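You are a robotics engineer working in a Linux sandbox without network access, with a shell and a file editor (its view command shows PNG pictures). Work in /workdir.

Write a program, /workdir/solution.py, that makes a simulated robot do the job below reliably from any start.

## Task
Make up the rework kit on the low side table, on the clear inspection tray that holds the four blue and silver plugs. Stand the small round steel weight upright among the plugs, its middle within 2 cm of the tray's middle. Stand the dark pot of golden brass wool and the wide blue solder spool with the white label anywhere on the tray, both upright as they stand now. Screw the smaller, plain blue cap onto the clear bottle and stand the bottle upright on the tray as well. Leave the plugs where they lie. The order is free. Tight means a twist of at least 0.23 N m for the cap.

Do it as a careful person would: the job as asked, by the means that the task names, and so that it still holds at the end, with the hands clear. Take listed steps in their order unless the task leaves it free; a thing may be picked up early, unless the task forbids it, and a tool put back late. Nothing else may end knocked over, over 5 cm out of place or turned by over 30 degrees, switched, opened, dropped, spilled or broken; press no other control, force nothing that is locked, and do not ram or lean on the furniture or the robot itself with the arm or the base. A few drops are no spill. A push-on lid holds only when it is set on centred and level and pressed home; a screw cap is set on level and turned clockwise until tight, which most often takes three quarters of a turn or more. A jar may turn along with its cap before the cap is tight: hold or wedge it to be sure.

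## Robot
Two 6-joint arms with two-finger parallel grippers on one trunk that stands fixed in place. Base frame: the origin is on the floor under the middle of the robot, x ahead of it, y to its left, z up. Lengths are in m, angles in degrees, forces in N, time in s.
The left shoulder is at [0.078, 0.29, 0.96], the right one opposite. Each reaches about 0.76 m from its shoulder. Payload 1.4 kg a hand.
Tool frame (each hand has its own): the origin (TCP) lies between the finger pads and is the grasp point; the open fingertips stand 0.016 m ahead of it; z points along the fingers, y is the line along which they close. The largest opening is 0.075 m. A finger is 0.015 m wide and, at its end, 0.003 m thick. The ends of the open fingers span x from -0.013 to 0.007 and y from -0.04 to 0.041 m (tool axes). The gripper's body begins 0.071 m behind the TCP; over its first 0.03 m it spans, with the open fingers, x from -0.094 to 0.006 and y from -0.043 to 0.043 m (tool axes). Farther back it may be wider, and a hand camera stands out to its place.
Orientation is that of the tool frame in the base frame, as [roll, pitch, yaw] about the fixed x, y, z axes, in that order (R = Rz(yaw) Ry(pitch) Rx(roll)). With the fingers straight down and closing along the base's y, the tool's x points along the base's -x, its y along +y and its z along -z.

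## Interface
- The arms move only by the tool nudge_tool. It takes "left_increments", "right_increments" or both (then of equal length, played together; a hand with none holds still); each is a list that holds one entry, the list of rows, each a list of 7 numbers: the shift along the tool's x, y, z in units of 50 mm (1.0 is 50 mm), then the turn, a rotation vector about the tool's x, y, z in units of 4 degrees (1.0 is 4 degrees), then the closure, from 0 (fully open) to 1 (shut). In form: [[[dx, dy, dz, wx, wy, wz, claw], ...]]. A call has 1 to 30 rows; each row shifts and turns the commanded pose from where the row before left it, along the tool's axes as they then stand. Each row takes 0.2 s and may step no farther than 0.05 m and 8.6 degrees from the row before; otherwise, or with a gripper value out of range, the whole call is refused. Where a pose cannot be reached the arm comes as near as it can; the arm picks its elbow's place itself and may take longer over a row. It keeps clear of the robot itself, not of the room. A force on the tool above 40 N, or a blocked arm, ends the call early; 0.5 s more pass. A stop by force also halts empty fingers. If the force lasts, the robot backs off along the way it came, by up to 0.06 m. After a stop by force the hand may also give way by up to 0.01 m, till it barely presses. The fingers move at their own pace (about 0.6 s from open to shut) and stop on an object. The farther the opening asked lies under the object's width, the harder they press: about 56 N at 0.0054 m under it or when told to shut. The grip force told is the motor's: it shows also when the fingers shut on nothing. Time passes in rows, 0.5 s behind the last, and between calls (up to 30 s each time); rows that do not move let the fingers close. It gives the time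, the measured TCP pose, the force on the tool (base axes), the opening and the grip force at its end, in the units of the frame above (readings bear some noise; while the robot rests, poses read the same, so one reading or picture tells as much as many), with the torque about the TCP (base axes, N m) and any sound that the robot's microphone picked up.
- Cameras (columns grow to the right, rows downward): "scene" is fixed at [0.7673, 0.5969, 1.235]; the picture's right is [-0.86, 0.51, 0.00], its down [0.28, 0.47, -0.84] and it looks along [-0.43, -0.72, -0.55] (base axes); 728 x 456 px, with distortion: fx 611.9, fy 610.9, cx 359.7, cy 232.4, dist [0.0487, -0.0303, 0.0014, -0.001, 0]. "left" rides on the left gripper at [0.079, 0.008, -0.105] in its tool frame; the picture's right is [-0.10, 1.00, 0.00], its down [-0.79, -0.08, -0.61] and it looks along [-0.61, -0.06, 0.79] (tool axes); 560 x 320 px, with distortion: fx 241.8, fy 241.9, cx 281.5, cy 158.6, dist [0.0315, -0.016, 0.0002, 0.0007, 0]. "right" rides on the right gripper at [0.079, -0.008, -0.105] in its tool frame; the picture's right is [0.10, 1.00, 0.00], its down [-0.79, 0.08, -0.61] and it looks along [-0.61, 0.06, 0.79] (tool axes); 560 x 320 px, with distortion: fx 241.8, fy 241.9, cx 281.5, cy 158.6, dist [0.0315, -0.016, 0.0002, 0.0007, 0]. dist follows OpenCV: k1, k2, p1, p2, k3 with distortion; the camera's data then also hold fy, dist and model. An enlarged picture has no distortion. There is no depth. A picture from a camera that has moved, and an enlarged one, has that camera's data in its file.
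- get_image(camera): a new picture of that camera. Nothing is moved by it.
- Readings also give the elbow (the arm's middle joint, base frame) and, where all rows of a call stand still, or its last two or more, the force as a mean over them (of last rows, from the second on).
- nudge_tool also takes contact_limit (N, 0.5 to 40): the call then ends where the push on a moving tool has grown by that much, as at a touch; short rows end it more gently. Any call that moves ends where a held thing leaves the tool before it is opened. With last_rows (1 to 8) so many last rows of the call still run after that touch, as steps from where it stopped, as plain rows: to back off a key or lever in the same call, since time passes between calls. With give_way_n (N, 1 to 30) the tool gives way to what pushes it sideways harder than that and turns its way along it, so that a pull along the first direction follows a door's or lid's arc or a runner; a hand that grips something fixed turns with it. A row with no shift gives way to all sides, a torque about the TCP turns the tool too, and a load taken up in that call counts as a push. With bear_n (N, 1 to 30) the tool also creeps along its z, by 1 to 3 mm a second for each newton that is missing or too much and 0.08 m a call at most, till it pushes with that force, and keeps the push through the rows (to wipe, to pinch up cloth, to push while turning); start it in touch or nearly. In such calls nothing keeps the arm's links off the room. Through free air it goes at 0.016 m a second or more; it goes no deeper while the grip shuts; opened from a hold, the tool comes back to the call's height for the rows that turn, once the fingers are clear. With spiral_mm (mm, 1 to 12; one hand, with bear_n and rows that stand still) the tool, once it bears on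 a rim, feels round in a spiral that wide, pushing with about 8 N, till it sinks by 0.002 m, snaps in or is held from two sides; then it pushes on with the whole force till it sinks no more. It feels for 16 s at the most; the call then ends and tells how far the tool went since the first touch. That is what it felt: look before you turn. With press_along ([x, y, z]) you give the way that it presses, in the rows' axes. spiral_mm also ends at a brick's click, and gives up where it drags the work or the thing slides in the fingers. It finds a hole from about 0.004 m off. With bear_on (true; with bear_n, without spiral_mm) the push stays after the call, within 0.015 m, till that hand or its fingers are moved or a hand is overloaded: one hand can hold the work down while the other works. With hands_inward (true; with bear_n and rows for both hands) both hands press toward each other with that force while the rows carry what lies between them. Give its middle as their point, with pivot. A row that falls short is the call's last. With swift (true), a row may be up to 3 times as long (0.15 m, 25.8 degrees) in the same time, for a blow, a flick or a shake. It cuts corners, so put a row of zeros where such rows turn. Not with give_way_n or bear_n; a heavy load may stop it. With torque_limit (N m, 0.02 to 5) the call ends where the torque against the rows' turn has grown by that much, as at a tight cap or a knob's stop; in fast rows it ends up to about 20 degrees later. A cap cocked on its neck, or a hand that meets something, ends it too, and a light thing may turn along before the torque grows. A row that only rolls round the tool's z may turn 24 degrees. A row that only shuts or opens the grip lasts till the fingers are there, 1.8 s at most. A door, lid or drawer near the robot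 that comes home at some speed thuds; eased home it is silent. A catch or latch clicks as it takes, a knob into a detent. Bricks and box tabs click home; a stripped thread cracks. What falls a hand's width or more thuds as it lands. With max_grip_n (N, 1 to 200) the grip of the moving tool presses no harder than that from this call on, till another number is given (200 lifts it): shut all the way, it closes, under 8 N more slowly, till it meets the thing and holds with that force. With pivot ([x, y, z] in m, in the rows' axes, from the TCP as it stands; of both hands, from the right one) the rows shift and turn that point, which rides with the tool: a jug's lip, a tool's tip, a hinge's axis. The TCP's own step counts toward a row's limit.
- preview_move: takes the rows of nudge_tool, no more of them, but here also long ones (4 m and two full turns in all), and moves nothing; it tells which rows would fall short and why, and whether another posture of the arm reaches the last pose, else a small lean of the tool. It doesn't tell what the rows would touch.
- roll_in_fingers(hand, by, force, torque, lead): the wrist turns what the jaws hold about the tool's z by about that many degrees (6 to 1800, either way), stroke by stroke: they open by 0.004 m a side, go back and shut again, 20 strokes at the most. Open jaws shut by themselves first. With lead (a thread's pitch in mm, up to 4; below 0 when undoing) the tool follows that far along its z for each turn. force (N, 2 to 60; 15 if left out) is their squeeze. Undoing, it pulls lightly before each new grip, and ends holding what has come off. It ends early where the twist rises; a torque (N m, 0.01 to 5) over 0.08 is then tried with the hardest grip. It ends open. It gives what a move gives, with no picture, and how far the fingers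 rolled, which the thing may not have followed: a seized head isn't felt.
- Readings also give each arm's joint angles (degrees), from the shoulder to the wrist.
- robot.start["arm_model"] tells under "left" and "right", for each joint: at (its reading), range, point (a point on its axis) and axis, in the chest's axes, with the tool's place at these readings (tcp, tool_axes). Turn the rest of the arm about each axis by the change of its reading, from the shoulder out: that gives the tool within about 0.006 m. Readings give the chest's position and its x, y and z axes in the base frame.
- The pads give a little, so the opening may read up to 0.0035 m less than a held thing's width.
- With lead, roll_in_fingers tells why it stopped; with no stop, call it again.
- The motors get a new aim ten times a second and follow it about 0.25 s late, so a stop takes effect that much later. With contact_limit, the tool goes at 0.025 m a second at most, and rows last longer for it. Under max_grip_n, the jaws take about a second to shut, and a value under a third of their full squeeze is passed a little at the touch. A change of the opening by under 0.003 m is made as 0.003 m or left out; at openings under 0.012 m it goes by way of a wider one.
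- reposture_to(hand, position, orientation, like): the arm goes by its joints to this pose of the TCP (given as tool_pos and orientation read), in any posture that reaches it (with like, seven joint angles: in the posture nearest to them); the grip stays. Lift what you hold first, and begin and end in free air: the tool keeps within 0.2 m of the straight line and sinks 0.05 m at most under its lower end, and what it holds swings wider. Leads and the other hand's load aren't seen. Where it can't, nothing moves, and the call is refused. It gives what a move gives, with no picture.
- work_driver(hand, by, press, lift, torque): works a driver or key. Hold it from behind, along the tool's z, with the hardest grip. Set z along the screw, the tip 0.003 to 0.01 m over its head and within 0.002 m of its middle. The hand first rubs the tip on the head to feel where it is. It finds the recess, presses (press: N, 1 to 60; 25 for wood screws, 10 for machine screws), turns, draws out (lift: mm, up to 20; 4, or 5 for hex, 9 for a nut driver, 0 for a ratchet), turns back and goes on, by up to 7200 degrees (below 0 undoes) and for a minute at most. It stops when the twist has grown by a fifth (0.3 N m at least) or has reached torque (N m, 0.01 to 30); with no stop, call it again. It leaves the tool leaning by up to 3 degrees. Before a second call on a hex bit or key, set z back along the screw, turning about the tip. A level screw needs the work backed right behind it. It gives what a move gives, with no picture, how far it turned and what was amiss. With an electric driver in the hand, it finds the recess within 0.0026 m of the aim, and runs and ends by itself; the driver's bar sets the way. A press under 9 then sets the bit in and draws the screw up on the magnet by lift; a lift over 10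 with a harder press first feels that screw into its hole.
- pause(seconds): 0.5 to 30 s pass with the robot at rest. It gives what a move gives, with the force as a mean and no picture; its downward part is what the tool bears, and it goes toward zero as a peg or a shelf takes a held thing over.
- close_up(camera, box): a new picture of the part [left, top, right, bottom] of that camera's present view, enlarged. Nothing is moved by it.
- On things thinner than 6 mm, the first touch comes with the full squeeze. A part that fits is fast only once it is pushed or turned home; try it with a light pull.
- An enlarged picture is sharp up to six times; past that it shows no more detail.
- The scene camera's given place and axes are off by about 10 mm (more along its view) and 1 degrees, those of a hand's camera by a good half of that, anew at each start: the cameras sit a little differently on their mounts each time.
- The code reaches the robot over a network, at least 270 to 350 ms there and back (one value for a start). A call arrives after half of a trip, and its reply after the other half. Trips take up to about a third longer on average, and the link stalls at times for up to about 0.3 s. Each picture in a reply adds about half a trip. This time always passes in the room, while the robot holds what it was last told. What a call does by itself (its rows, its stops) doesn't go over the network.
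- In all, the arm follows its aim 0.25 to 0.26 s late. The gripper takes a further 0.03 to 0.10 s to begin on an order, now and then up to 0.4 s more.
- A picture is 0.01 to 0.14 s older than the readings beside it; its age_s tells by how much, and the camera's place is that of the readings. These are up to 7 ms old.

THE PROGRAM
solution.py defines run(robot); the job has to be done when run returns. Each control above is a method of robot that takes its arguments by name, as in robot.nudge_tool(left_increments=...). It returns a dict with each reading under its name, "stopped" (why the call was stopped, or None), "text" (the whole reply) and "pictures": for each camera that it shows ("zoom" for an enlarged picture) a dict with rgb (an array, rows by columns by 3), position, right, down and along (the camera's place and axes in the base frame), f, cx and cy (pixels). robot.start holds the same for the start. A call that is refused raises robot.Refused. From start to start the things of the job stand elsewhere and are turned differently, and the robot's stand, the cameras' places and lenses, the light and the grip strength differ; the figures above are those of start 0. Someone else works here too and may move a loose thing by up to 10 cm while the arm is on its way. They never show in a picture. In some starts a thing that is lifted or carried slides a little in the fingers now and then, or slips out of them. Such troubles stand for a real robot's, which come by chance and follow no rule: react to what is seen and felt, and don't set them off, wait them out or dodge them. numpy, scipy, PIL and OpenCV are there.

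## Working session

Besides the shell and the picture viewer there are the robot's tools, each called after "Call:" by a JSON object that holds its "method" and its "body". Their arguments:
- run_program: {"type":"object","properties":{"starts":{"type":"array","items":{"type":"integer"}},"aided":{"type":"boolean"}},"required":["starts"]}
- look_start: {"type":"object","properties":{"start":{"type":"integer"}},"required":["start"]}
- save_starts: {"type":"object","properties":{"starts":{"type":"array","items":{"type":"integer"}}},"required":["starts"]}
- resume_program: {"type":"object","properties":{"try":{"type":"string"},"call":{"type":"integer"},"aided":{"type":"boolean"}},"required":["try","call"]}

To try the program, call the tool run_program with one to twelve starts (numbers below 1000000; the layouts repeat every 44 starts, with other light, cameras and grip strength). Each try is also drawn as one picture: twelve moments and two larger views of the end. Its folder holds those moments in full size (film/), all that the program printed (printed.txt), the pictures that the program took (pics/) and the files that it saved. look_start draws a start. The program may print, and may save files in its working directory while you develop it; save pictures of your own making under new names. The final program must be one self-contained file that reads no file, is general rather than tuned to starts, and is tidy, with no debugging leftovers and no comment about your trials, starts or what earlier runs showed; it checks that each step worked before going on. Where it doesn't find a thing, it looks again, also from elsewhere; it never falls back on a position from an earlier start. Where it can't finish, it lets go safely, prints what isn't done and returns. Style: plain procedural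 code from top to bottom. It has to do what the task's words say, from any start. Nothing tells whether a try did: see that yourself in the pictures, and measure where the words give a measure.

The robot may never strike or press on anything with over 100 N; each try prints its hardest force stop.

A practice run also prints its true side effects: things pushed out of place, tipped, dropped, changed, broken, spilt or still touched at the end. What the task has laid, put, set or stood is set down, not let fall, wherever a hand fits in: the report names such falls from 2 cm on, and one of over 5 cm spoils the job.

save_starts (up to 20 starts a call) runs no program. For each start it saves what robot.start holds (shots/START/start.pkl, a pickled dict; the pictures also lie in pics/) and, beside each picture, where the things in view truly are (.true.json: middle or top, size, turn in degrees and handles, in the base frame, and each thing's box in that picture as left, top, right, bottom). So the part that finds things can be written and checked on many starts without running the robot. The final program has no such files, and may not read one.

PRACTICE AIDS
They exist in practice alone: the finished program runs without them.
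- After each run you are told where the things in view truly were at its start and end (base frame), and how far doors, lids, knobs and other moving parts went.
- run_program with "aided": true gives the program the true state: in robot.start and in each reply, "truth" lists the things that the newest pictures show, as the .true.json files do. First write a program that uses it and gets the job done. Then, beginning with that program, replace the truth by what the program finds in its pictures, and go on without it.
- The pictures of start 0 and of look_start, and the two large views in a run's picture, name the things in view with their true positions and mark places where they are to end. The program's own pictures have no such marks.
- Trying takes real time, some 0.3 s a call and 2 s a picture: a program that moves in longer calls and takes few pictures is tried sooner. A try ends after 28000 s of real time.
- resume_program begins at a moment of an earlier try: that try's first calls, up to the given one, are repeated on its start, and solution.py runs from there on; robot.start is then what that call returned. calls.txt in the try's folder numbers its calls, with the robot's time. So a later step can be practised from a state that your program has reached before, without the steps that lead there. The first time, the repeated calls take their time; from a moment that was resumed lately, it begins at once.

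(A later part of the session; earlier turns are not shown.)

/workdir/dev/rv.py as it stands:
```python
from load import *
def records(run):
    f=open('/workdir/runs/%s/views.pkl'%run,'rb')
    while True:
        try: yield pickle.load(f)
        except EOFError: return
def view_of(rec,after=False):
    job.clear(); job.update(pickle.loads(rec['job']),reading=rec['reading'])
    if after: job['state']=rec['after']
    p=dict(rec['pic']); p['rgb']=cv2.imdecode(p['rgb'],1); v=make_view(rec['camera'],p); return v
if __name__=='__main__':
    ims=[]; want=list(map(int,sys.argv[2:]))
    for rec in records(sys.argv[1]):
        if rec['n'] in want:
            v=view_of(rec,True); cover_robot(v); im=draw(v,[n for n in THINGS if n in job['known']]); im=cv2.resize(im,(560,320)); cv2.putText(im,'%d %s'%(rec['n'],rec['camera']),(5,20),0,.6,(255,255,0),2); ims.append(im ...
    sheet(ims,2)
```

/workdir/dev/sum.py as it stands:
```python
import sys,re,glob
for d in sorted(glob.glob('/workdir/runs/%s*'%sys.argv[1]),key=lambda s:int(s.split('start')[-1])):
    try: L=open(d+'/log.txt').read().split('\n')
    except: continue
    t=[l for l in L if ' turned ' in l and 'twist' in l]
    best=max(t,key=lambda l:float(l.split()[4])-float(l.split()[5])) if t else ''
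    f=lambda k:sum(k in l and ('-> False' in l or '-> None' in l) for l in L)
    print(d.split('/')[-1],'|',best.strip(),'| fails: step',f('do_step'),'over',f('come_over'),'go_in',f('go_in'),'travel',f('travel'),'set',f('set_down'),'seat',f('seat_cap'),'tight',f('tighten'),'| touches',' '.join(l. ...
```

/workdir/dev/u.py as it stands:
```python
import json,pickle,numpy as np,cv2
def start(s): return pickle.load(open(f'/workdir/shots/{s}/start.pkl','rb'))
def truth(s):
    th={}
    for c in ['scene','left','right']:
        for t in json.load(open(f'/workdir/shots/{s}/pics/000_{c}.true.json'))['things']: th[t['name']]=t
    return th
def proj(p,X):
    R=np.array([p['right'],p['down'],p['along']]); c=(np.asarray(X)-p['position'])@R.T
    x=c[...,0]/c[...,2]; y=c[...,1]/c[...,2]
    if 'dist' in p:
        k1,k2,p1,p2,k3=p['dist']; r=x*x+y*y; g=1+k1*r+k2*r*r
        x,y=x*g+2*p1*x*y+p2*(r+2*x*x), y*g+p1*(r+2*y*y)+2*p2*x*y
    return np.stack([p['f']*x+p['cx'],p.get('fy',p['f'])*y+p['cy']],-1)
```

```bash
cd /workdir; python dev/sum.py 033 | cut -c1-260; grep -n -v "turned .* twist" runs/033_start13/log.txt | sed -n '60,150p' | cut -c1-220
```

```text
033_start5 | #347   turned 432 twist 0.91 -0.68 False | fails: step 4 over 3 go_in 1 travel 3 set 0 seat 0 tight 2 | touches -0.2 1.3 1.4 1.5 -14.9 -1.4 | short 3 stop 0
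033_start7 | #253   turned 395 twist 1.06 -0.86 False | fails: step 0 over 0 go_in 0 travel 0 set 0 seat 0 tight 0 | touches -1.9 -2.1 1.5 3.3 -15.1 -9.1 | short 0 stop 0
033_start11 | #293   turned 435 twist 0.98 -0.79 False | fails: step 0 over 0 go_in 0 travel 0 set 0 seat 0 tight 0 | touches -0.5 -0.2 0.0 -0.3 -16.1 -0.7 | short 0 stop 0
033_start12 | #304   turned 433 twist 0.96 -0.81 False | fails: step 0 over 0 go_in 0 travel 0 set 0 seat 0 tight 0 | touches -0.1 0.3 -0.5 -0.7 -15.8 -1.6 | short 0 stop 0
033_start13 | #678   turned 1601 twist 0.07 -0.09 False | fails: step 7 over 0 go_in 3 travel 0 set 0 seat 0 tight 6 | touches 0.5 0.1 3.0 2.8 -14.8 | short 377 stop 0
033_start16 | #315   turned 435 twist 0.93 -0.74 False | fails: step 2 over 2 go_in 0 travel 0 set 0 seat 0 tight 0 | touches 3.5 0.6 0.1 1.9 -15.3 -0.3 | short 0 stop 0
033_start17 | #288   turned 438 twist 0.79 -0.70 False | fails: step 0 over 0 go_in 0 travel 0 set 0 seat 0 tight 0 | touches -2.0 -1.7 -0.3 0.7 -16.7 -0.6 | short 0 stop 0
033_start21 | #290   turned 435 twist 0.88 -0.69 False | fails: step 0 over 0 go_in 0 travel 0 set 0 seat 0 tight 0 | touches -2.5 0.4 3.1 1.4 -16.3 -2.1 | short 1 stop 0
033_start24 | #292   turned 30 twist 0.12 -0.12 False | fails: step 7 over 0 go_in 0 travel 1 set 0 seat 1 tight 6 | touches -1.4 0.3 0.1 0.5 0.9 1.0 -15.4 | short 568 stop 0
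033_start38 | #249   turned 439 twist 0.98 -0.78 False | fails: step 0 over 0 go_in 0 travel 0 set 0 seat 0 tight 0 | touches -2.7 0.1 0.6 -15.6 1.7 | short 0 stop 0
033_start39 | #285   turned 440 twist 0.93 -0.79 False | fails: step 0 over 0 go_in 0 travel 0 set 0 seat 0 tight 0 | touches -1.3 0.6 0.5 2.0 -15.9 2.5 | short 0 stop 0
033_start41 | #304   turned 438 twist 1.11 -0.88 False | fails: step 1 over 1 go_in 0 travel 0 set 0 seat 0 tight 0 | touches -3.0 0.4 -0.3 2.2 -14.9 -0.6 | short 0 stop 0
60:#107-108 travel(left [224. 343. 910. -48.  28.]) -> True 1s 
61:#108-111 review() -> True s:bcpstw l:bcpstw r:bcpst 1s cap[-10  -6   0] spo[-8 -9  0] pot[ -8 -10   0] wei[ -9 -10   0] bot[-11  -7   0] tra[-10  -9   0]
62:#111-111 find_lost() -> True 0s 
63:#111-111 plan_carry(bottle) -> right [ 570. -202.  791.   -2.   15.] None 1s 
64:#112-113 travel(right [ 560. -201.  844.   -2.   15.]) -> True 1s 
65:#113-116 review() -> True s:bcpstw l:bcpstw r:bpstw 1s cap[-10  -6   0] spo[-8 -8  0] pot[ -8 -10   0] wei[ -9 -10   0] bot[-11  -7   0] tra[-10  -9   0]
66:#111-116 come_over(right bottle [ 570. -202.  791.   -2.   15.]) -> [23.  0.] 1s 
67:#116-122 go_in(right bottle [  0.   0. 131.  -2.  15.]) -> False 0s 
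68:#111-124 take_up(right bottle [ 570. -202.  791.   -2.   15.]) -> False 2s 
69:#111-124 do_step(cap) -> False 13s 
70:#124-125 travel(right [ 224. -344.  910.   43.   28.]) -> True 0s 
71:#126-129 review() -> True s:bcpstw l:bcpstw r:bcpst 1s cap[-10  -6   0] spo[-8 -8  0] pot[ -8 -10   0] wei[ -9 -10   0] bot[-11  -7   0] tra[-10  -9   0]
72:#129-129 find_lost() -> True 0s 
73:#129-129 plan_carry(bottle) -> right [ 569. -201.  791.   10.   30.] None 1s 
74:#130-131 travel(right [ 550. -205.  844.   10.   30.]) -> True 1s 
75:#131-134 review() -> True s:bcpstw l:bcpstw r:bpstw 1s cap[-10  -6   0] spo[-8 -8  0] pot[ -8 -10   0] wei[ -9 -10   0] bot[-11  -7   0] tra[-10  -9   0]
76:#129-134 come_over(right bottle [ 569. -201.  791.   10.   30.]) -> [23.  0.] 1s 
77:#134-143 go_in(right bottle [  0.   0. 131.  10.  30.]) -> True 0s 
78:#129-145 take_up(right bottle [ 569. -201.  791.   10.   30.]) -> True 2s 
79:#145-146 travel(right [440. -60. 830.  32.  30.]) -> True 2s 
80:#146-149 review() -> True s:bcpstw l:bpstw r:bpst 1s cap[-10  -6   0] spo[-9 -8  0] pot[ -8 -10   0] wei[ -9 -10   0] bot[-11  -8   1] tra[-10  -9   0]
81:#149-149 find_lost() -> True 0s 
82:#159 touch 2.8 8.1 bottle est [-209.1 -103.5    3.3] true [-212. -107.    2.] F [-1.4, -0.6, 2.2]
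83:#145-161 set_down(right bottle) -> True 3s 
84:#129-161 do_step(cap) -> True 15s 
85:#161-162 travel(right [ 224. -344.  910.   47.   28.]) -> True 1s 
86:#163-166 review() -> True s:bcpstw l:bpstw r:bctw 1s cap[-10  -6   0] spo[-9 -8  0] pot[ -8 -10   0] wei[ -9 -10   0] bot[-9 -7  0] tra[-10  -9   0]
87:#166-166 find_lost() -> True 0s 
88:#166-166 plan_carry(cap) -> right [ 469. -136.  681.   81.   51.] None 0s 
89:#167-168 travel(right [ 464. -166.  734.   81.   51.]) -> True 1s 
90:#168-171 review() -> True s:bcpstw l:bpstw r:bcstw 1s cap[-10  -6   0] spo[-9 -9  0] pot[ -8 -10   0] wei[ -9 -10   0] bot[-9 -7 -1] tra[-10  -9   0]
91:#166-171 come_over(right cap [ 469. -136.  681.   81.   51.]) -> [23.  0.] 1s 
92:#171-178 go_in(right cap [ 0.  0. 21. 81. 51.]) -> True 0s 
93:#166-180 take_up(right cap [ 469. -136.  681.   81.   51.]) -> True 1s 
94:#180-181 travel(right [446. -57. 858.  32.  51.]) -> True 1s 
95:#181-184 review() -> True s:bpstw l:bcpstw r:bcpstw 1s cap[-9 -7  0] spo[-9 -9  0] pot[ -8 -10   0] wei[ -9 -10   0] bot[-9 -7 -1] tra[-10  -9   0]
96:#184-184 find_lost() -> True 0s 
97:#197 touch -14.8 4.6 cap est [  6.6   3.5 121.2] true [ -1.   1. 120.] F [0.4, 0.1, 2.3]
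98:#180-199 seat_cap(right) -> True 3s 
99:#166-199 do_step(cap) -> True 5s 
100:#199-200 travel(right [ 224. -344.  910.   49.   28.]) -> True 0s 
101:#204 search weight 3 views reach 0.12 -> 0.81 [655.4  42.7 670. ] lean 0 0s
102:#201-204 review() -> True s:Bpstw l:Bpstw r:Bt 1s spo[-9 -9  0] pot[ -8 -10   0] wei[-10 -10   0] cap[-10  -7   0] tra[-10  -9  -1]
103:#204-204 find_lost() -> True 0s 
104:#205-206 travel(left [422. -27. 812. -43.  72.]) -> True 1s 
105:#209 search weight 3 views reach 0.12 -> 0.55 [655.4  42.6 670. ] lean 0 0s
106:#206-209 review() -> True s:Bpstw l:B r:Bt 1s spo[-9 -9  0] pot[ -8 -10   0] wei[-10 -10   0] cap[-10  -7   0] tra[-10 -10  -1]
107:#204-209 come_over(left capped bottle [450. -53. 725. -43.  72.]) -> [57.  0.] 1s 
108:#209-215 go_in(left capped bottle [ -3.   2.  64. -43.  72.]) -> True 1s 
109:#217-219 travel(right [453. -56. 857. -29.   0.]) -> True 1s 
110:#222 search weight 3 views reach 0.12 -> 0.54 [655.4  42.7 670. ] lean 0 0s
111:#219-222 review() -> True s:Bpstw l:Bt r:Bpstw 1s spo[-9 -9  0] pot[ -8 -10   0] wei[-10 -10   0] cap[-9 -7  0] tra[-10  -9  -1]
112:#216-222 come_over(right capped bottle [453. -56. 799. -29.   0.]) -> [28.  0.] 2s 
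113:#222-229 go_in(right capped bottle [  0.   0. 139. -29.   0.]) -> True 0s 
115:#230-231 turn_stroke(right [454. -56. 799. -29.   0.]) -> 29 False 0s 
117:#235-236 turn_stroke(right [454. -56. 799. -29.   0.]) -> 29 False 0s 
119:#241-242 turn_stroke(right [454. -56. 799. -29.   0.]) -> 29 False 0s 
121:#245-246 turn_stroke(right [454. -56. 799. -29.   0.]) -> 29 False 0s 
122:#248 SHORT right row 4 (row 4: the arm would meet the other arm; short by 0.002 m and 3.0 degrees)
123:#249 SHORT right row 1 (row 1: the arm would meet the other arm; short by 0.001 m and 5.0 degrees)
124:#251 SHORT right row 1 (row 1: the arm would meet the other arm; short by 0.001 m and 5.0 degrees)
126:#250-251 turn_stroke(right [454. -56. 799. -29.   0.]) -> 23 False 0s 
127:#253 SHORT right row 1 (row 1: the arm would meet the other arm; short by 0.003 m and 5.0 degrees)
128:#254 SHORT right row 1 (row 1: the arm would meet the other arm; short by 0.001 m and 5.0 degrees)
129:#256 SHORT right row 1 (row 1: the arm would meet the other arm; short by 0.001 m and 5.0 degrees)
131:#255-256 turn_stroke(right [454. -56. 799. -29.   0.]) -> 23 False 0s 
132:#258 SHORT right row 1 (row 1: the arm would meet the other arm; short by 0.003 m and 5.0 degrees)
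133:#259 SHORT right row 1 (row 1: the arm would meet the other arm; short by 0.001 m and 5.0 degrees)
134:#261 SHORT right row 1 (row 1: the arm would meet the other arm; short by 0.001 m and 5.0 degrees)
136:#260-261 turn_stroke(right [454. -56. 799. -29.   0.]) -> 23 False 0s 
137:#263 SHORT right row 1 (row 1: the arm would meet the other arm; short by 0.003 m and 5.0 degrees)
138:#264 SHORT right row 1 (row 1: the arm would meet the other arm; short by 0.001 m and 5.0 degrees)
139:#266 SHORT right row 1 (row 1: the arm would meet the other arm; short by 0.001 m and 5.0 degrees)
141:#265-266 turn_stroke(right [454. -56. 799. -29.   0.]) -> 23 False 0s 
142:#268 SHORT right row 1 (row 1: the arm would meet the other arm; short by 0.003 m and 5.0 degrees)
143:#269 SHORT right row 1 (row 1: the arm would meet the other arm; short by 0.0 m and 5.0 degrees)
144:#271 SHORT right row 1 (row 1: the arm would meet the other arm; short by 0.001 m and 5.0 degrees)
146:#270-271 turn_stroke(right [454. -56. 799. -29.   0.]) -> 23 False 0s 
147:#273 SHORT right row 1 (row 1: the arm would meet the other arm; short by 0.003 m and 5.0 degrees)
148:#274 SHORT right row 1 (row 1: the arm would meet the other arm; short by 0.001 m and 5.0 degrees)
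149:#276 SHORT right row 1 (row 1: the arm would meet the other arm; short by 0.001 m and 5.0 degrees)
151:#275-276 turn_stroke(right [454. -56. 799. -29.   0.]) -> 23 False 0s 
152:#278 SHORT right row 1 (row 1: the arm would meet the other arm; short by 0.003 m and 5.0 degrees)
153:#279 SHORT right row 1 (row 1: the arm would meet the other arm; short by 0.001 m and 5.0 degrees)
154:#281 SHORT right row 1 (row 1: the arm would meet the other arm; short by 0.001 m and 5.0 degrees)
156:#280-281 turn_stroke(right [454. -56. 799. -29.   0.]) -> 23 False 0s 
157:#283 SHORT right row 1 (row 1: the arm would meet the other arm; short by 0.003 m and 5.0 degrees)
158:#284 SHORT right row 1 (row 1: the arm would meet the other arm; short by 0.001 m and 5.0 degrees)
159:#286 SHORT right row 1 (row 1: the arm would meet the other arm; short by 0.001 m and 5.0 degrees)
161:#285-286 turn_stroke(right [454. -56. 799. -29.   0.]) -> 23 False 0s 
162:#288 SHORT right row 1 (row 1: the arm would meet the other arm; short by 0.003 m and 5.0 degrees)
```

```bash
cd /workdir; cat dev/hh.py dev/sum.py dev/p1.py
```

```text
from rv import *
import re,os
for run in sys.argv[1:]:
    if not os.path.exists('/workdir/runs/%s/views.pkl'%run): continue
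    L=open('/workdir/runs/%s/log.txt'%run).read().split('\n'); recs=None
    for i,l in enumerate(L):
        m=re.match(r'#(\d+)-(\d+) go_in\((\w+) capped bottle \[ *0\. +0\. 139',l)
        if not m or 'True' not in l: continue
        recs=recs or list(records(run)); rec=[r for r in recs if r['n']<=int(m[2])][-1]; cap=m[3]; hol=other_hand(cap)
        job.clear(); job.update(pickle.loads(rec['job']),reading=rec['reading']); job['state']=rec['after']
        T=[]
        for x in L[i+1:]:
            if 'tighten' in x: break
            if 'twist' in x: T.append((int(x.split()[2]),float(x.split()[4])))
        w=np.array(list(map(float,l.split('[')[1].split(']')[0].split())))*[1e-3,1e-3,1e-3,1,1]+np.r_[place_of('capped bottle'),0,0]
        ways=w-np.outer(np.arange(0,61,10),[0,0,0,1,0]); hw=present_way(hol); out=[]
        for f in (lambda h,*p:p,as_read):
            o,orad=arm_spheres(hol,*f(hol,*pose_of(hw[None])),.0672); c,r=arm_spheres(cap,*f(cap,*pose_of(ways)),.0455)
            out.append((sphere_gaps(c,r,o[0],orad)*1e3).round().astype(int))
        print(run,m[2],'hold h%.0f t%.0f rel %.0f cap t%.0f'%((hw[2]-place_of('capped bottle')[2])*1e3,hw[4],(w[3]-hw[3]+180)%360-180,w[4]),*out,[t-T[0][0] for t,q in T[1:4]],T[-1][0]-T[0][0])
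import sys,re,glob
for d in sorted(glob.glob('/workdir/runs/%s*'%sys.argv[1]),key=lambda s:int(s.split('start')[-1])):
    try: L=open(d+'/log.txt').read().split('\n')
    except: continue
    t=[l for l in L if ' turned ' in l and 'twist' in l]
    best=max(t,key=lambda l:float(l.split()[4])-float(l.split()[5])) if t else ''
    f=lambda k:sum(k in l and ('-> False' in l or '-> None' in l) for l in L)
    print(d.split('/')[-1],'|',best.strip(),'| fails: step',f('do_step'),'over',f('come_over'),'go_in',f('go_in'),'travel',f('travel'),'set',f('set_down'),'seat',f('seat_cap'),'tight',f('tighten'),'| touches',' '.join(l.split()[2] for l in L if ' touch ' in l),'| short',sum('SHORT' in l for l in L),'stop',sum('STOP' in l for l in L))
# whole job on an ideal robot, without pictures
import load
from pl import *
G=load.__dict__
OUT=[]; ST={}
def setpose(h,p,R): job['reading'][h+'_tool_pos']=p; job['reading'][h+'_orientation']=Rotation.from_matrix(R).as_euler('xyz',degrees=True)
def gap(hand,way,opening,ignore):
    p,R=pose_of(way[None]); c,r=arm_spheres(hand,p,R,opening); c=c[0]; best=(1,'')
    for i,(middle,frame,half,margin,rnd) in enumerate(obstacles(ignore)):
        over=abs((c-middle)@frame)
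        over=(np.column_stack([np.hypot(over[:,0],over[:,1]),over[:,2]])-half[1:]) if rnd else over-half
        g=(np.linalg.norm(np.maximum(over,0),axis=1)+np.minimum(over.max(1),0)-r)/margin
        if g.min()<best[0]: best=(g.min(),'m%d/s%d'%(margin*1e3,g.argmin()-len(r)))
    return best
def order(control,**a):
    rd=job['reading']; rd['stopped']=None; ST['calls']+=1
    for h in HANDS:
        if h+'_increments' in a:
            p,R=read_pose(h)
            for row in a[h+'_increments'][0]:
                assert np.linalg.norm(row[:3])<=1 and np.linalg.norm(row[3:6])*4<=8.6,row
                p=p+R@np.array(row[:3])*.05; R=R@turn(np.radians(4*np.array(row[3:6]))); ST['rows']+=1
                near=[n for n in standing() if n!='tray' and np.linalg.norm((place_of(n)-p)[:2])<.06 and p[2]-place_of(n)[2]<DRUMS[n][0][2]+.08]
                g=gap(h,way_of(p,R),rd[h+'_grip_width'],[min(near,key=lambda n:np.linalg.norm((place_of(n)-p)[:2]))] if near and not ST['travel'] else [])
                if p[2]>.69 and not ST.get('fd'): ST['gap']=min(ST['gap'],g)
            setpose(h,p,R); w=.075*(1-row[6])
            if row[6]==1:
                n=(load_of(h) or [min((n for n in standing() if n!='tray'),key=lambda n:np.linalg.norm(place_of(n)+axes_of(n)[:,2]*GRIPS[n][0]-p)*(.2 if n=='capped bottle' else 1))])[0]
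                w=.068 if n=='capped bottle' and p[2]<.76 and lean_of(n)<9 else GRIPS[n][1]
            rd[h+'_grip_width']=w
    return rd
G['order']=order; G['LOST_MOTION']=np.zeros(6)
G['absorb']=lambda v:None; G['take']=lambda *a,**k:None; G['take_all']=lambda *a,**k:[]
G['review']=lambda:({c:set(job['known']) for c in CAMERAS},True)
def tc(capper,first,length):
    holder=other_hand(capper); last=first-[0,0,0,length,0]
    OUT.append('H%s h%d/%d %d..%d t%d'%(capper[0],way_of(*true_pose(holder))[4],(true_pose(holder)[0][2]-.66)*1e3,first[3]-bearing(capper,first+np.r_[place_of('capped bottle'),0,0]),last[3]-bearing(capper,first+np.r_[place_of('capped bottle'),0,0]),first[4])); return True
G['turn_cap']=tc
def wrap(name,post):
    f=G[name]
    def g(*a,**k):
        if name=='travel': ST['travel']=True
        if name in('feel_down','let_go'): ST['fd']=True
        r=f(*a,**k); ST['travel']=False; ST['fd']=False; s=post(r,*a)
        if s: OUT.append(s)
        return r
    G[name]=g
wrap('travel',lambda r,h,w:'' if r else 'NR(%s)'%h[0])
wrap('plan_carry',lambda r,n,*a:'%s:NONE'%n if r is None else '%s%s:%s%d'%(n[:2] if n!='capped bottle' else 'CB','' if r[2] is None else '*',r[0][0],r[1][4]))
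wrap('come_over',lambda r,*a:'NOVER' if r is None else 'side' if r[1]>0 else '')
wrap('bring_over',lambda r,*a:'NOSET' if r is None else 'lean%d'%r[1] if r[1] else '')
wrap('capping_spots',lambda r,n,least:'[%.1f:%d]'%(least-.4,len(r[0])))
def ds(r,step):
    g=ST['gap']; ST['gap']=(1,''); return ('' if r else 'FAIL')+('(%.1f %s)'%g if g[0]<.9 else '')+'|'
wrap('park',lambda r,h,busy=():'MR' if len(busy) else ''); wrap('do_step',ds); wrap('feel_down',lambda *a:''); wrap('let_go',lambda *a:'')
def prepare(s):
    T=setup(s); job['state'][[i for h in HANDS for i in range(STATE_SIZE)[SLOT[h+' sag']]]]=0; OUT.clear(); ST.update(calls=0,rows=0,gap=(1,''),travel=False)
    for h in HANDS:
        w=way_of(*true_pose(h)); setpose(h,*pose_of(np.r_[w[:3]-.03*UP,-20 if h=='left' else -5,30]))
    for h in HANDS: park(h)
    return T
if __name__=='__main__':
  for s in (range(int(sys.argv[1]),44,2) if len(sys.argv)==2 else map(int,sys.argv[2:])):
    t=time.time(); prepare(s); work()
    print(s,' '.join(OUT),steps_left() or '','%d/%d %.0fs'%(ST['calls'],ST['rows'],time.time()-t),flush=True)
```

```bash
cd /workdir; ls runs/033_start13 | head -30; sed -n '228,262p' runs/033_start13/calls.txt | cut -c1-330; cat dev/rv.py
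```

```text
calls.txt
end.pkl
film
film.png
log.txt
pics
printed.txt
s1075.pkl
s111.pkl
s129.pkl
s166.pkl
s204.pkl
s404.pkl
s439.pkl
s45.pkl
s640.pkl
s76.pkl
s841.pkl
s873.pkl
scores.txt
solution.py
survey.pkl
views.pkl
228 436.2 s nudge_tool
229 437.3 s nudge_tool
230 438.8 s nudge_tool
231 441.7 s nudge_tool
232 443.1 s nudge_tool
233 446.0 s nudge_tool
234 447.1 s nudge_tool
235 448.5 s nudge_tool
236 451.8 s nudge_tool
237 453.3 s nudge_tool
238 456.2 s nudge_tool
239 457.2 s nudge_tool
240 458.3 s nudge_tool
241 459.8 s nudge_tool
242 463.9 s nudge_tool
243 465.3 s nudge_tool
244 468.3 s nudge_tool
245 470.3 s nudge_tool
246 474.4 s nudge_tool
247 475.9 s nudge_tool
248 477.6 s nudge_tool
249 478.7 s nudge_tool
250 480.7 s nudge_tool
251 481.7 s nudge_tool
252 483.0 s nudge_tool
253 484.1 s nudge_tool
254 485.1 s nudge_tool
255 487.1 s nudge_tool
256 488.2 s nudge_tool
257 489.6 s nudge_tool
258 490.7 s nudge_tool
259 491.8 s nudge_tool
260 493.2 s nudge_tool
261 494.3 s nudge_tool
262 495.8 s nudge_tool
from load import *
def records(run):
    f=open('/workdir/runs/%s/views.pkl'%run,'rb')
    while True:
        try: yield pickle.load(f)
        except EOFError: return
def view_of(rec,after=False):
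    job.clear(); job.update(pickle.loads(rec['job']),reading=rec['reading'])
    if after: job['state']=rec['after']
    p=dict(rec['pic']); p['rgb']=cv2.imdecode(p['rgb'],1); v=make_view(rec['camera'],p); return v
if __name__=='__main__':
    ims=[]; want=list(map(int,sys.argv[2:]))
    for rec in records(sys.argv[1]):
        if rec['n'] in want:
            v=view_of(rec,True); cover_robot(v); im=draw(v,[n for n in THINGS if n in job['known']]); im=cv2.resize(im,(560,320)); cv2.putText(im,'%d %s'%(rec['n'],rec['camera']),(5,20),0,.6,(255,255,0),2); ims.append(im)
    sheet(ims,2)
```

```bash
cd /workdir; grep -n -v "turned .* twist" runs/033_start13/log.txt | grep -v SHORT | grep -v turn_stroke | sed -n '112,220p' | cut -c1-200; grep -B12 -A12 -m1 SHORT runs/033_start24/log.txt | cut -c1-200;  grep -B6 -A6 -m1 SHORT runs/033_start21/log.txt | cut -c1-200
```

```text
112:#216-222 come_over(right capped bottle [453. -56. 799. -29.   0.]) -> [28.  0.] 2s 
113:#222-229 go_in(right capped bottle [  0.   0. 139. -29.   0.]) -> True 0s 
268:#395-397 travel(right [ 224. -344.  910.   49.   28.]) -> True 1s 
269:#204-399 tighten() -> False 7s 
270:#204-399 do_step(cap) -> False 7s 
271:#399-400 travel(left [224. 343. 910. -42.  28.]) -> True 1s 
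272:#401-404 review() -> True s:Bpstw l:Bpstw r:Btw 1s spo[-9 -9  0] pot[ -8 -10   0] wei[-10 -10   0] cap[-10  -7   0] tra[-10 -10  -1]
273:#404-404 find_lost() -> True 0s 
274:#405-406 travel(left [422. -29. 812. -43.  72.]) -> True 1s 
275:#409 search weight 3 views reach 0.12 -> 0.54 [655.3  42.5 670. ] lean 0 0s
276:#406-409 review() -> True s:Bpstw l:B r:Bt 1s spo[-9 -9  0] pot[ -8 -11   0] wei[-10 -10   0] cap[-10  -7   0] tra[-10 -10  -1]
277:#404-409 come_over(left capped bottle [450. -55. 725. -43.  72.]) -> [57.  0.] 1s 
278:#409-414 go_in(left capped bottle [ -3.   2.  65. -43.  72.]) -> True 1s 
279:#416-418 travel(right [453. -57. 857. -29.   0.]) -> True 1s 
280:#421 search weight 3 views reach 0.12 -> 0.57 [655.3  42.5 670. ] lean 0 0s
281:#418-421 review() -> True s:Bpstw l:Bt r:Bpst 1s spo[-9 -9  0] pot[ -8 -11   0] wei[-10 -11   0] cap[-9 -7  0] tra[-10 -10  -1]
282:#415-421 come_over(right capped bottle [453. -57. 799. -29.   0.]) -> [28.  0.] 2s 
284:#421-428 go_in(right capped bottle [  0.   0. 139. -29.   0.]) -> False 0s 
285:#430-432 travel(right [ 224. -344.  910.   49.   28.]) -> True 1s 
286:#404-434 tighten() -> False 6s 
287:#404-434 do_step(cap) -> False 6s 
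288:#434-435 travel(left [224. 343. 910. -43.  28.]) -> True 1s 
289:#436-439 review() -> True s:Bpstw l:Bpstw r:Btw 1s spo[-9 -9  0] pot[ -8 -11   0] wei[-10 -11   0] cap[-10  -6   0] tra[-10 -10  -1]
290:#439-439 find_lost() -> True 0s 
291:#440-441 travel(left [428. -25. 812. -55.  72.]) -> True 1s 
292:#444 search weight 3 views reach 0.12 -> 0.55 [655.1  42.3 670. ] lean 0 0s
293:#441-444 review() -> True s:Bpstw l:B r:Btw 1s spo[-9 -9  0] pot[ -8 -11   0] wei[-10 -11   0] cap[-10  -6   0] tra[-10 -10  -1]
294:#439-444 come_over(left capped bottle [450. -55. 725. -55.  72.]) -> [57.  0.] 1s 
295:#444-450 go_in(left capped bottle [ -3.   3.  64. -55.  72.]) -> True 1s 
296:#452-454 travel(right [452. -59. 857. -39.   0.]) -> True 1s 
297:#457 search weight 3 views reach 0.12 -> 0.51 [655.1  42.2 670. ] lean 0 0s
298:#454-457 review() -> True s:Bpstw l:B r:Bpstw 1s spo[-9 -9  0] pot[ -8 -11   0] wei[-10 -11   0] cap[-10  -6   0] tra[-10 -10  -1]
299:#451-457 come_over(right capped bottle [452. -59. 799. -39.   0.]) -> [28.  0.] 2s 
300:#457-463 go_in(right capped bottle [  0.   0. 139. -39.   0.]) -> True 0s 
464:#631-633 travel(right [ 224. -344.  910.   49.   28.]) -> True 1s 
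465:#439-635 tighten() -> False 7s 
466:#439-635 do_step(cap) -> False 7s 
467:#635-636 travel(left [224. 343. 910. -43.  28.]) -> True 1s 
468:#640 search weight 3 views reach 0.12 -> 0.75 [655.1  42.  670. ] lean 0 0s
469:#637-640 review() -> True s:Bpstw l:Bpstw r:Bt 1s spo[-9 -9  0] pot[ -8 -11   0] wei[-10 -11   0] cap[-9 -7  0] tra[-10 -10  -1]
470:#640-640 find_lost() -> True 0s 
471:#641-642 travel(left [429. -26. 812. -55.  72.]) -> True 1s 
472:#645 search weight 3 views reach 0.12 -> 0.53 [655.1  42.  670. ] lean 0 0s
473:#642-645 review() -> True s:Bpstw l:B r:Bt 1s spo[-9 -9  0] pot[ -8 -11   0] wei[-10 -11   0] cap[-9 -7  0] tra[-10 -10  -1]
474:#640-645 come_over(left capped bottle [451. -57. 725. -55.  72.]) -> [57.  0.] 1s 
475:#645-651 go_in(left capped bottle [ -3.   3.  65. -55.  72.]) -> True 1s 
476:#653-655 travel(right [453. -60. 857. -39.   0.]) -> True 1s 
477:#658 search weight 3 views reach 0.12 -> 0.55 [655.1  41.9 670. ] lean 0 0s
478:#655-658 review() -> True s:Bpstw l:B r:Bpstw 1s spo[-9 -9  0] pot[ -8 -11   0] wei[-10 -11   0] cap[-10  -7   0] tra[-10 -10  -1]
479:#652-658 come_over(right capped bottle [453. -60. 799. -39.   0.]) -> [28.  0.] 1s 
480:#658-665 go_in(right capped bottle [  0.   0. 139. -39.   0.]) -> True 0s 
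640:#832-834 travel(right [ 224. -344.  910.   49.   28.]) -> True 1s 
641:#640-836 tighten() -> False 6s 
642:#640-836 do_step(cap) -> False 7s 
643:#836-837 travel(left [224. 343. 910. -43.  28.]) -> True 1s 
644:#838-841 review() -> True s:Bpstw l:Bpstw r:Btw 1s spo[ -9 -10   0] pot[ -8 -11   0] wei[-10 -11   0] cap[-10  -6   0] tra[-11 -10  -1]
645:#841-841 find_lost() -> True 0s 
646:#842-843 travel(left [424. -34. 812. -43.  72.]) -> True 1s 
647:#846 search weight 3 views reach 0.12 -> 0.53 [655.   41.8 670. ] lean 0 0s
648:#843-846 review() -> True s:Bpstw l:B r:Btw 1s spo[ -9 -10   0] pot[ -8 -11   0] wei[-10 -11   0] cap[-10  -6   0] tra[-11 -10  -1]
649:#841-846 come_over(left capped bottle [452. -59. 725. -43.  72.]) -> [57.  0.] 2s 
650:#846-851 go_in(left capped bottle [ -3.   2.  65. -43.  72.]) -> True 1s 
651:#853-855 travel(right [455. -62. 856. -29.   0.]) -> True 1s 
652:#858 search weight 3 views reach 0.12 -> 0.57 [655.   41.8 670. ] lean 0 0s
653:#855-858 review() -> True s:Bpstw l:B r:Bpstw 1s spo[ -9 -10   0] pot[ -8 -11   0] wei[-10 -11   0] cap[-9 -6  0] tra[-11 -10  -1]
654:#852-858 come_over(right capped bottle [455. -62. 798. -29.   0.]) -> [28.  0.] 2s 
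656:#858-862 go_in(right capped bottle [  0.   0. 139. -29.   0.]) -> False 0s 
657:#864-866 travel(right [ 224. -344.  910.   49.   28.]) -> True 1s 
658:#841-868 tighten() -> False 6s 
659:#841-868 do_step(cap) -> False 6s 
660:#868-869 travel(left [224. 343. 910. -43.  28.]) -> True 1s 
661:#870-873 review() -> True s:Bpstw l:Bpstw r:Btw 1s spo[ -9 -10   0] pot[ -9 -11   0] wei[-10 -11   0] cap[-10  -7   0] tra[-11 -10  -1]
662:#873-873 find_lost() -> True 0s 
663:#874-875 travel(left [429. -30. 811. -55.  72.]) -> True 1s 
664:#878 search weight 3 views reach 0.12 -> 0.56 [654.9  41.7 670. ] lean 0 0s
665:#875-878 review() -> True s:Bpstw l:B r:Btw 1s spo[ -9 -10   0] pot[ -9 -11   0] wei[-10 -11   0] cap[-10  -7   0] tra[-11 -10   0]
666:#873-878 come_over(left capped bottle [451. -61. 724. -55.  72.]) -> [57.  0.] 2s 
667:#878-885 go_in(left capped bottle [ -3.   3.  64. -55.  72.]) -> True 1s 
668:#887-889 travel(right [454. -64. 856. -40.   0.]) -> True 1s 
669:#892 search weight 3 views reach 0.12 -> 0.54 [655.   41.6 670. ] lean 0 0s
670:#889-892 review() -> True s:Bpstw l:B r:Bpstw 1s spo[ -9 -10   0] pot[ -8 -11   0] wei[-10 -11   0] cap[-10  -7   0] tra[-11 -10   0]
671:#886-892 come_over(right capped bottle [454. -64. 798. -40.   0.]) -> [28.  0.] 2s 
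672:#892-900 go_in(right capped bottle [  0.   0. 139. -40.   0.]) -> True 0s 
836:#1066-1068 travel(right [ 224. -344.  910.   49.   28.]) -> True 1s 
837:#873-1070 tighten() -> False 7s 
838:#873-1070 do_step(cap) -> False 8s 
839:#1070-1071 travel(left [224. 343. 910. -43.  28.]) -> True 1s 
840:#1072-1075 review() -> True s:Bpstw l:Bpstw r:Bt 1s spo[ -9 -10   0] pot[ -8 -12   0] wei[-10 -12   0] cap[-10  -7   0] tra[-11 -11   0]
841:#1075-1075 find_lost() -> True 0s 
842:Not done: screwing the cap tight.
843:Not done: standing the bottle on the tray.
#154 search pot 3 views reach 0.12 -> 0.57 [587.6 149.6 664. ] lean 0 0s
#154 search weight 3 views reach 0.12 -> 0.48 [624.5  34.4 670. ] lean 0 0s
#151-154 review() -> True s:bcpstw l:bc r:bctw 1s cap[7 5 0] spo[4 6 0] pot[3 6 0] wei[ 4  6 -1] bot[7 6 1] tra[ 3  8 -1]
#148-154 come_over(left cap [ 443. -149.  681.  -50.   51.]) -> [23.  0.] 2s 
#154-158 go_in(left cap [  0.   0.  21. -50.  51.]) -> True 1s 
#148-160 take_up(left cap [ 443. -149.  681.  -50.   51.]) -> True 2s 
#160-161 travel(left [ 520. -202.  861.  -48.   53.]) -> True 1s 
#164 search weight 3 views reach 0.12 -> 0.39 [624.6  34.2 670. ] lean 0 0s
#164 search bottle 3 views reach 0.12 -> 0.57 [ 495.7 -248.7  660. ] lean 0 0s
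The bottle has moved.
#161-164 review() -> False s:cpstw l:bc r:pstw 2s cap[14  3  8] spo[4 6 0] pot[3 5 0] wei[ 4  6 -1] bot[7 7 0] tra[ 3  7 -1]
#164-164 find_lost() -> True 0s 
#165 SHORT left  row 6 (row 6: the arm is stretched; short by 0.005 m and 0.0 degrees)
#164-165 travel(left [ 495. -249.  835.  -52.   53.]) -> False 1s 
#160-165 seat_cap(left) -> False 4s 
#148-165 do_step(cap) -> False 7s 
#165-166 travel(left [ 460. -180.  722.  -51.   51.]) -> True 1s 
#169 search spool 3 views reach 0.12 -> 0.43 [525.2  64.3 664. ] lean 0 0s
#169 search pot 3 views reach 0.12 -> 0.57 [587.7 149.4 664. ] lean 0 0s
#169 search weight 3 views reach 0.12 -> 0.41 [624.6  34.2 670. ] lean 0 0s
#166-169 review() -> True s:bcpstw l:bc r:b 1s cap[ 6  5 -1] spo[4 6 0] pot[3 5 0] wei[ 4  6 -1] bot[8 4 0] tra[ 4  7 -1]
#169-169 find_lost() -> True 0s 
#179 touch 0.9 9.1 cap est [-31.8  65.7   0.8] true [-32.  66.   1.] F [-4.5, 4.7, 6.4]
#165-181 set_down(left cap) -> True 6s 
#181-183 travel(left [224. 343. 910. -51.  28.]) -> True 1s 
#238   turned 176 twist 0.08 0.01 False
#237-238 turn_stroke(right [ 452. -116.  800.  -45.    0.]) -> 30 False 0s 
#244   turned 205 twist 0.14 -0.01 False
#243-244 turn_stroke(right [ 452. -116.  800.  -45.    0.]) -> 29 False 0s 
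#249   turned 235 twist 0.15 -0.07 False
#248-249 turn_stroke(right [ 452. -116.  800.  -45.    0.]) -> 29 False 0s 
#251 SHORT right row 7 (row 7: the arm would meet the other arm; short by 0.0 m and 3.0 degrees)
#254   turned 264 twist 0.12 -0.07 False
#253-254 turn_stroke(right [ 452. -116.  800.  -45.    0.]) -> 30 False 0s 
#260   turned 294 twist 0.10 -0.10 False
#259-260 turn_stroke(right [ 452. -116.  800.  -45.    0.]) -> 30 False 0s 
#264   turned 324 twist 0.11 -0.05 False
#263-264 turn_stroke(right [ 452. -116.  800.  -45.    0.]) -> 29 False 0s 
```

```bash
cd /workdir/dev; export OMP_NUM_THREADS=1 OPENBLAS_NUM_THREADS=1; cat load.py; python hh.py $(ls ../runs | grep -E '^03[03]_')
```

```text
import glob,types,sys,pickle,json,numpy as np,cv2,time
np.set_printoptions(linewidth=200,suppress=True,precision=2)
src=''.join(open(f).read() for f in sorted(glob.glob('/workdir/src/[a-z]_*.py')))
open('/tmp/all.py','w').write(src)
exec(compile(src,'/tmp/all.py','exec'))
from u import start,truth
NM={'test weight':'weight','brass wool pot':'pot','solder spool':'spool','brine bottle':'bottle','cap':'cap','parts tray':'tray'}
_mv=make_view
def make_view(camera,picture):
    v=_mv(camera,picture); rgb=picture['rgb']
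    if 'dist' in picture:
        f=picture['f']; rgb=cv2.undistort(rgb,np.array([[f,0,picture['cx']],[0,picture['fy'],picture['cy']],[0,0,1]]),np.array(picture['dist'],float),None,np.array([[f,0,picture['cx']],[0,f,picture['cy']],[0,0,1]]))
    v['colour']=rgb*(170/max(np.percentile(rgb.mean(2),90),60)); return v
def tw(tr):
    tr=tr.values() if isinstance(tr,dict) else tr
    return {NM[t['name']]:(np.array(t['centre'][:2]+[t['foot_top_z'][0]]),t['yaw']) for t in tr if t['name'] in NM}
def fresh(reading):
    job.clear(); job.update(reading=reading,vacated=[],doubted=[],tight=False,turned=0.0,lean={h:np.zeros(6) for h in HANDS},claw=dict.fromkeys(HANDS,0.0)); job['failed grips']={}; job['tried holds']=[]; job['random']=np.random.default_rng(0); reset_estimate()
def draw(view,names,k=1):
    im=np.clip(view['colour'],0,255).astype(np.uint8); im[view['covered']>0]//=2; im[view['covered']>0,0]+=30
    im=cv2.resize(im,None,fx=k,fy=k,interpolation=cv2.INTER_CUBIC)
    if not names: return im
    rows,pixels,normals,scale,depth,slopes,owner=predict(view,names)
    if not len(rows): return im
    off,ok=edge_offsets(view,rows,pixels,normals,scale,2)
    for q,o,g in zip(pixels,off,ok): cv2.circle(im,np.round((q+.5)*k-.5).astype(int).tolist(),1,(0,255,0) if abs(o)<1.2 and g else (255,0,0),-1)
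    return im
def sheet(ims,cols,path='/tmp/a.png',k=1):
    h=max(i.shape[0] for i in ims); w=max(i.shape[1] for i in ims); W=np.zeros((h*((len(ims)+cols-1)//cols),w*cols,3),np.uint8)
    for j,i in enumerate(ims): W[j//cols*h:j//cols*h+i.shape[0],j%cols*w:j%cols*w+i.shape[1]]=i
    cv2.imwrite(path,cv2.resize(W,None,fx=k,fy=k,interpolation=cv2.INTER_AREA)[:,:,::-1])
030_start15 180 hold h82 t80 rel 33 cap t0 [13 13 13 13 13 12 12] [ 1  2  2  3  7 11 14] [59, 119, 178] 436
030_start17 294 hold h75 t76 rel 20 cap t0 [14 14 13 12 12 12  8] [ 9  6  3  2 -1 -5 -3] [39, 79, 118] 443
030_start20 208 hold h77 t77 rel 20 cap t0 [13 13 14 12 11 12  8] [ 7  7  8 11 12  7  3] [40, 79, 118] 433
030_start21 175 hold h84 t80 rel 175 cap t15 [-2  1  0  0  1 -1  2] [ -6  -6  -5 -11 -11  -5  -6] [2, 4, 8] 23
030_start21 342 hold h86 t80 rel 26 cap t0 [11 12 11 11 11 11 11] [ 0  3  7 11 15 18 22] [60, 120, 179] 437
030_start24 173 hold h80 t80 rel 67 cap t15 [11 12 11 10 11  2 -6] [  4   5   2   1   2  -4 -12] [39, 79, 118] 435
030_start3 226 hold h75 t76 rel 20 cap t0 [12 12 13 13 13 11  8] [5 5 6 8 9 5 3] [40, 79, 118] 542
030_start37 190 hold h85 t80 rel -149 cap t30 [12 11 10 10 10 11 12] [ 2  2 -1  2  5  4  6] [60, 120, 180] 433
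030_start38 194 hold h83 t80 rel -156 cap t15 [ 1  2 -1  0  3  1  1] [ -5  -7 -13 -10  -5  -7  -5] [22, 23] 23
030_start38 233 hold h85 t80 rel -156 cap t15 [ 0  2 -2 -2  2  0  0] [ -4  -8 -11  -8  -6  -6  -4] [57, 61] 61
030_start38 272 hold h85 t80 rel -156 cap t15 [ 0  2 -2 -1  2  0  0] [ -4  -9 -12  -8  -5  -6  -6] [19, 21, 24] 24
030_start38 316 hold h85 t80 rel 174 cap t15 [-1  2  1  1  1  1  3] [ -4  -1  -1   0  -2  -3 -10] [38, 41, 43] 49
030_start39 213 hold h75 t76 rel 26 cap t0 [13 13 14 14 13 13 10] [10  6  3  1  1  1  1] [30, 60, 90] 441
030_start4 181 hold h84 t80 rel 30 cap t0 [11 12 11 12 13 13 13] [ 7  7  9 12 14 17 19] [59, 119, 179] 460
030_start41 175 hold h83 t80 rel 170 cap t15 [1 1 1 0 1 1 1] [-2 -1 -1 -2 -1 -3  1] [2, 4, 8] 8
030_start41 221 hold h82 t80 rel 171 cap t15 [2 2 2 1 2 2 3] [-2  0 -1 -1 -1 -2  2] [1, 3, 7] 10
030_start41 266 hold h84 t80 rel 171 cap t15 [-1  0  0 -1  0  0  1] [-4 -2 -3 -3 -3 -4  1] [2, 5, 8] 12
030_start41 309 hold h86 t80 rel -174 cap t15 [-2 -2  2  0  0  0  0] [-2 -4 -4 -4 -3 -5 -4] [4, 6, 12] 38
030_start41 360 hold h84 t80 rel -174 cap t15 [ 0 -2  2  1  2  1  1] [-2 -5 -4 -2 -3 -4 -2] [36] 36
030_start41 399 hold h84 t80 rel 160 cap t30 [ 9 10 11 10  9  5  1] [ 4  7  7  4  4  0 -3] [30, 60, 90] 444
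030_start7 207 hold h56 t68 rel 25 cap t0 [5 8 8 8 8 6 5] [ 4  5  7 10 13 17 18] [11, 13, 14] 58
030_start7 254 hold h75 t76 rel 51 cap t0 [ 7  8 12 13 13 14 13] [-1 -1  0  1  4  7  8] [60, 119, 179] 437
033_start11 215 hold h62 t72 rel 13 cap t0 [16 18 17 15 11  9  9] [12 14 15 11  7  4  4] [29, 59, 88] 438
033_start12 210 hold h66 t72 rel 16 cap t0 [14 15 16 15 12  9  7] [11 15 15 13  9  7  6] [30, 59, 89] 436
033_start13 229 hold h65 t73 rel 13 cap t0 [15 16 16 13 10  8  7] [3 5 5 9 8 8 6] [29, 59, 88] 737
033_start13 463 hold h65 t72 rel 15 cap t0 [13 15 15 14 10  7  6] [1 2 3 3 3 3 1] [29, 55, 80] 818
033_start13 665 hold h66 t72 rel 15 cap t0 [12 13 14 13  9  7  6] [ 0 -1  0  0  3  4  0] [4, 4, 33] 764
033_start13 900 hold h65 t73 rel 14 cap t0 [14 15 15 13  9  7  6] [2 2 2 3 2 2 0] [29, 54, 80] 825
033_start16 226 hold h64 t72 rel 14 cap t0 [15 16 16 15 11  9  8] [11 13 16 16 13 10 10] [29, 59, 88] 438
033_start17 208 hold h66 t72 rel 16 cap t0 [14 14 14 15 12  8  7] [ 1 -2 -2 -4 -4 -4 -4] [29, 59, 88] 440
033_start21 206 hold h66 t72 rel 14 cap t0 [14 15 15 13  9  7  5] [ 4  6  9 10  9  8  6] [30, 59, 88] 437
033_start24 282 hold h65 t72 rel 14 cap t0 [17 17 16 15 11  8  7] [11 11 11 11 10  6  5] [30, 59, 81] 707
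033_start24 484 hold h67 t73 rel 13 cap t0 [15 15 14 12  9  6  5] [ 9  9  9 10  7  4  4] [30, 52, 74] 710
033_start24 686 hold h66 t72 rel 15 cap t0 [13 15 16 14 10  8  6] [6 6 8 6 6 3 3] [12, 41, 71] 915
033_start24 886 hold h64 t71 rel 15 cap t0 [13 14 14 14 10  8  7] [6 5 6 5 8 5 5] [29, 47, 64] 566
033_start24 1086 hold h65 t73 rel 13 cap t0 [15 16 15 13  9  7  6] [8 8 8 9 7 4 4] [30, 53, 77] 559
033_start24 1287 hold h66 t72 rel 14 cap t0 [13 14 14 13  9  7  6] [5 5 6 5 5 3 3] [29, 38, 68] 845
033_start38 170 hold h83 t80 rel -18 cap t0 [13 13 12 12 11  8  5] [ 9 11 13 15 12 10  8] [29, 59, 88] 442
033_start39 210 hold h72 t76 rel 28 cap t0 [16 15 16 16 14 14 13] [17 13  9  6  4  4  3] [39, 79, 119] 443
033_start41 220 hold h64 t72 rel 16 cap t0 [13 15 15 14 10  8  7] [ 9 13 12 10  7  5  6] [29, 58, 87] 441
033_start5 290 hold h84 t80 rel 33 cap t0 [12 13 12 13 12 12 12] [ 7  7  7  9 13 17 14] [60, 119, 179] 435
033_start7 196 hold h76 t76 rel 25 cap t0 [12 12 13 15 14 14 11] [2 4 8 9 8 7 7] [39, 79, 118] 435
```

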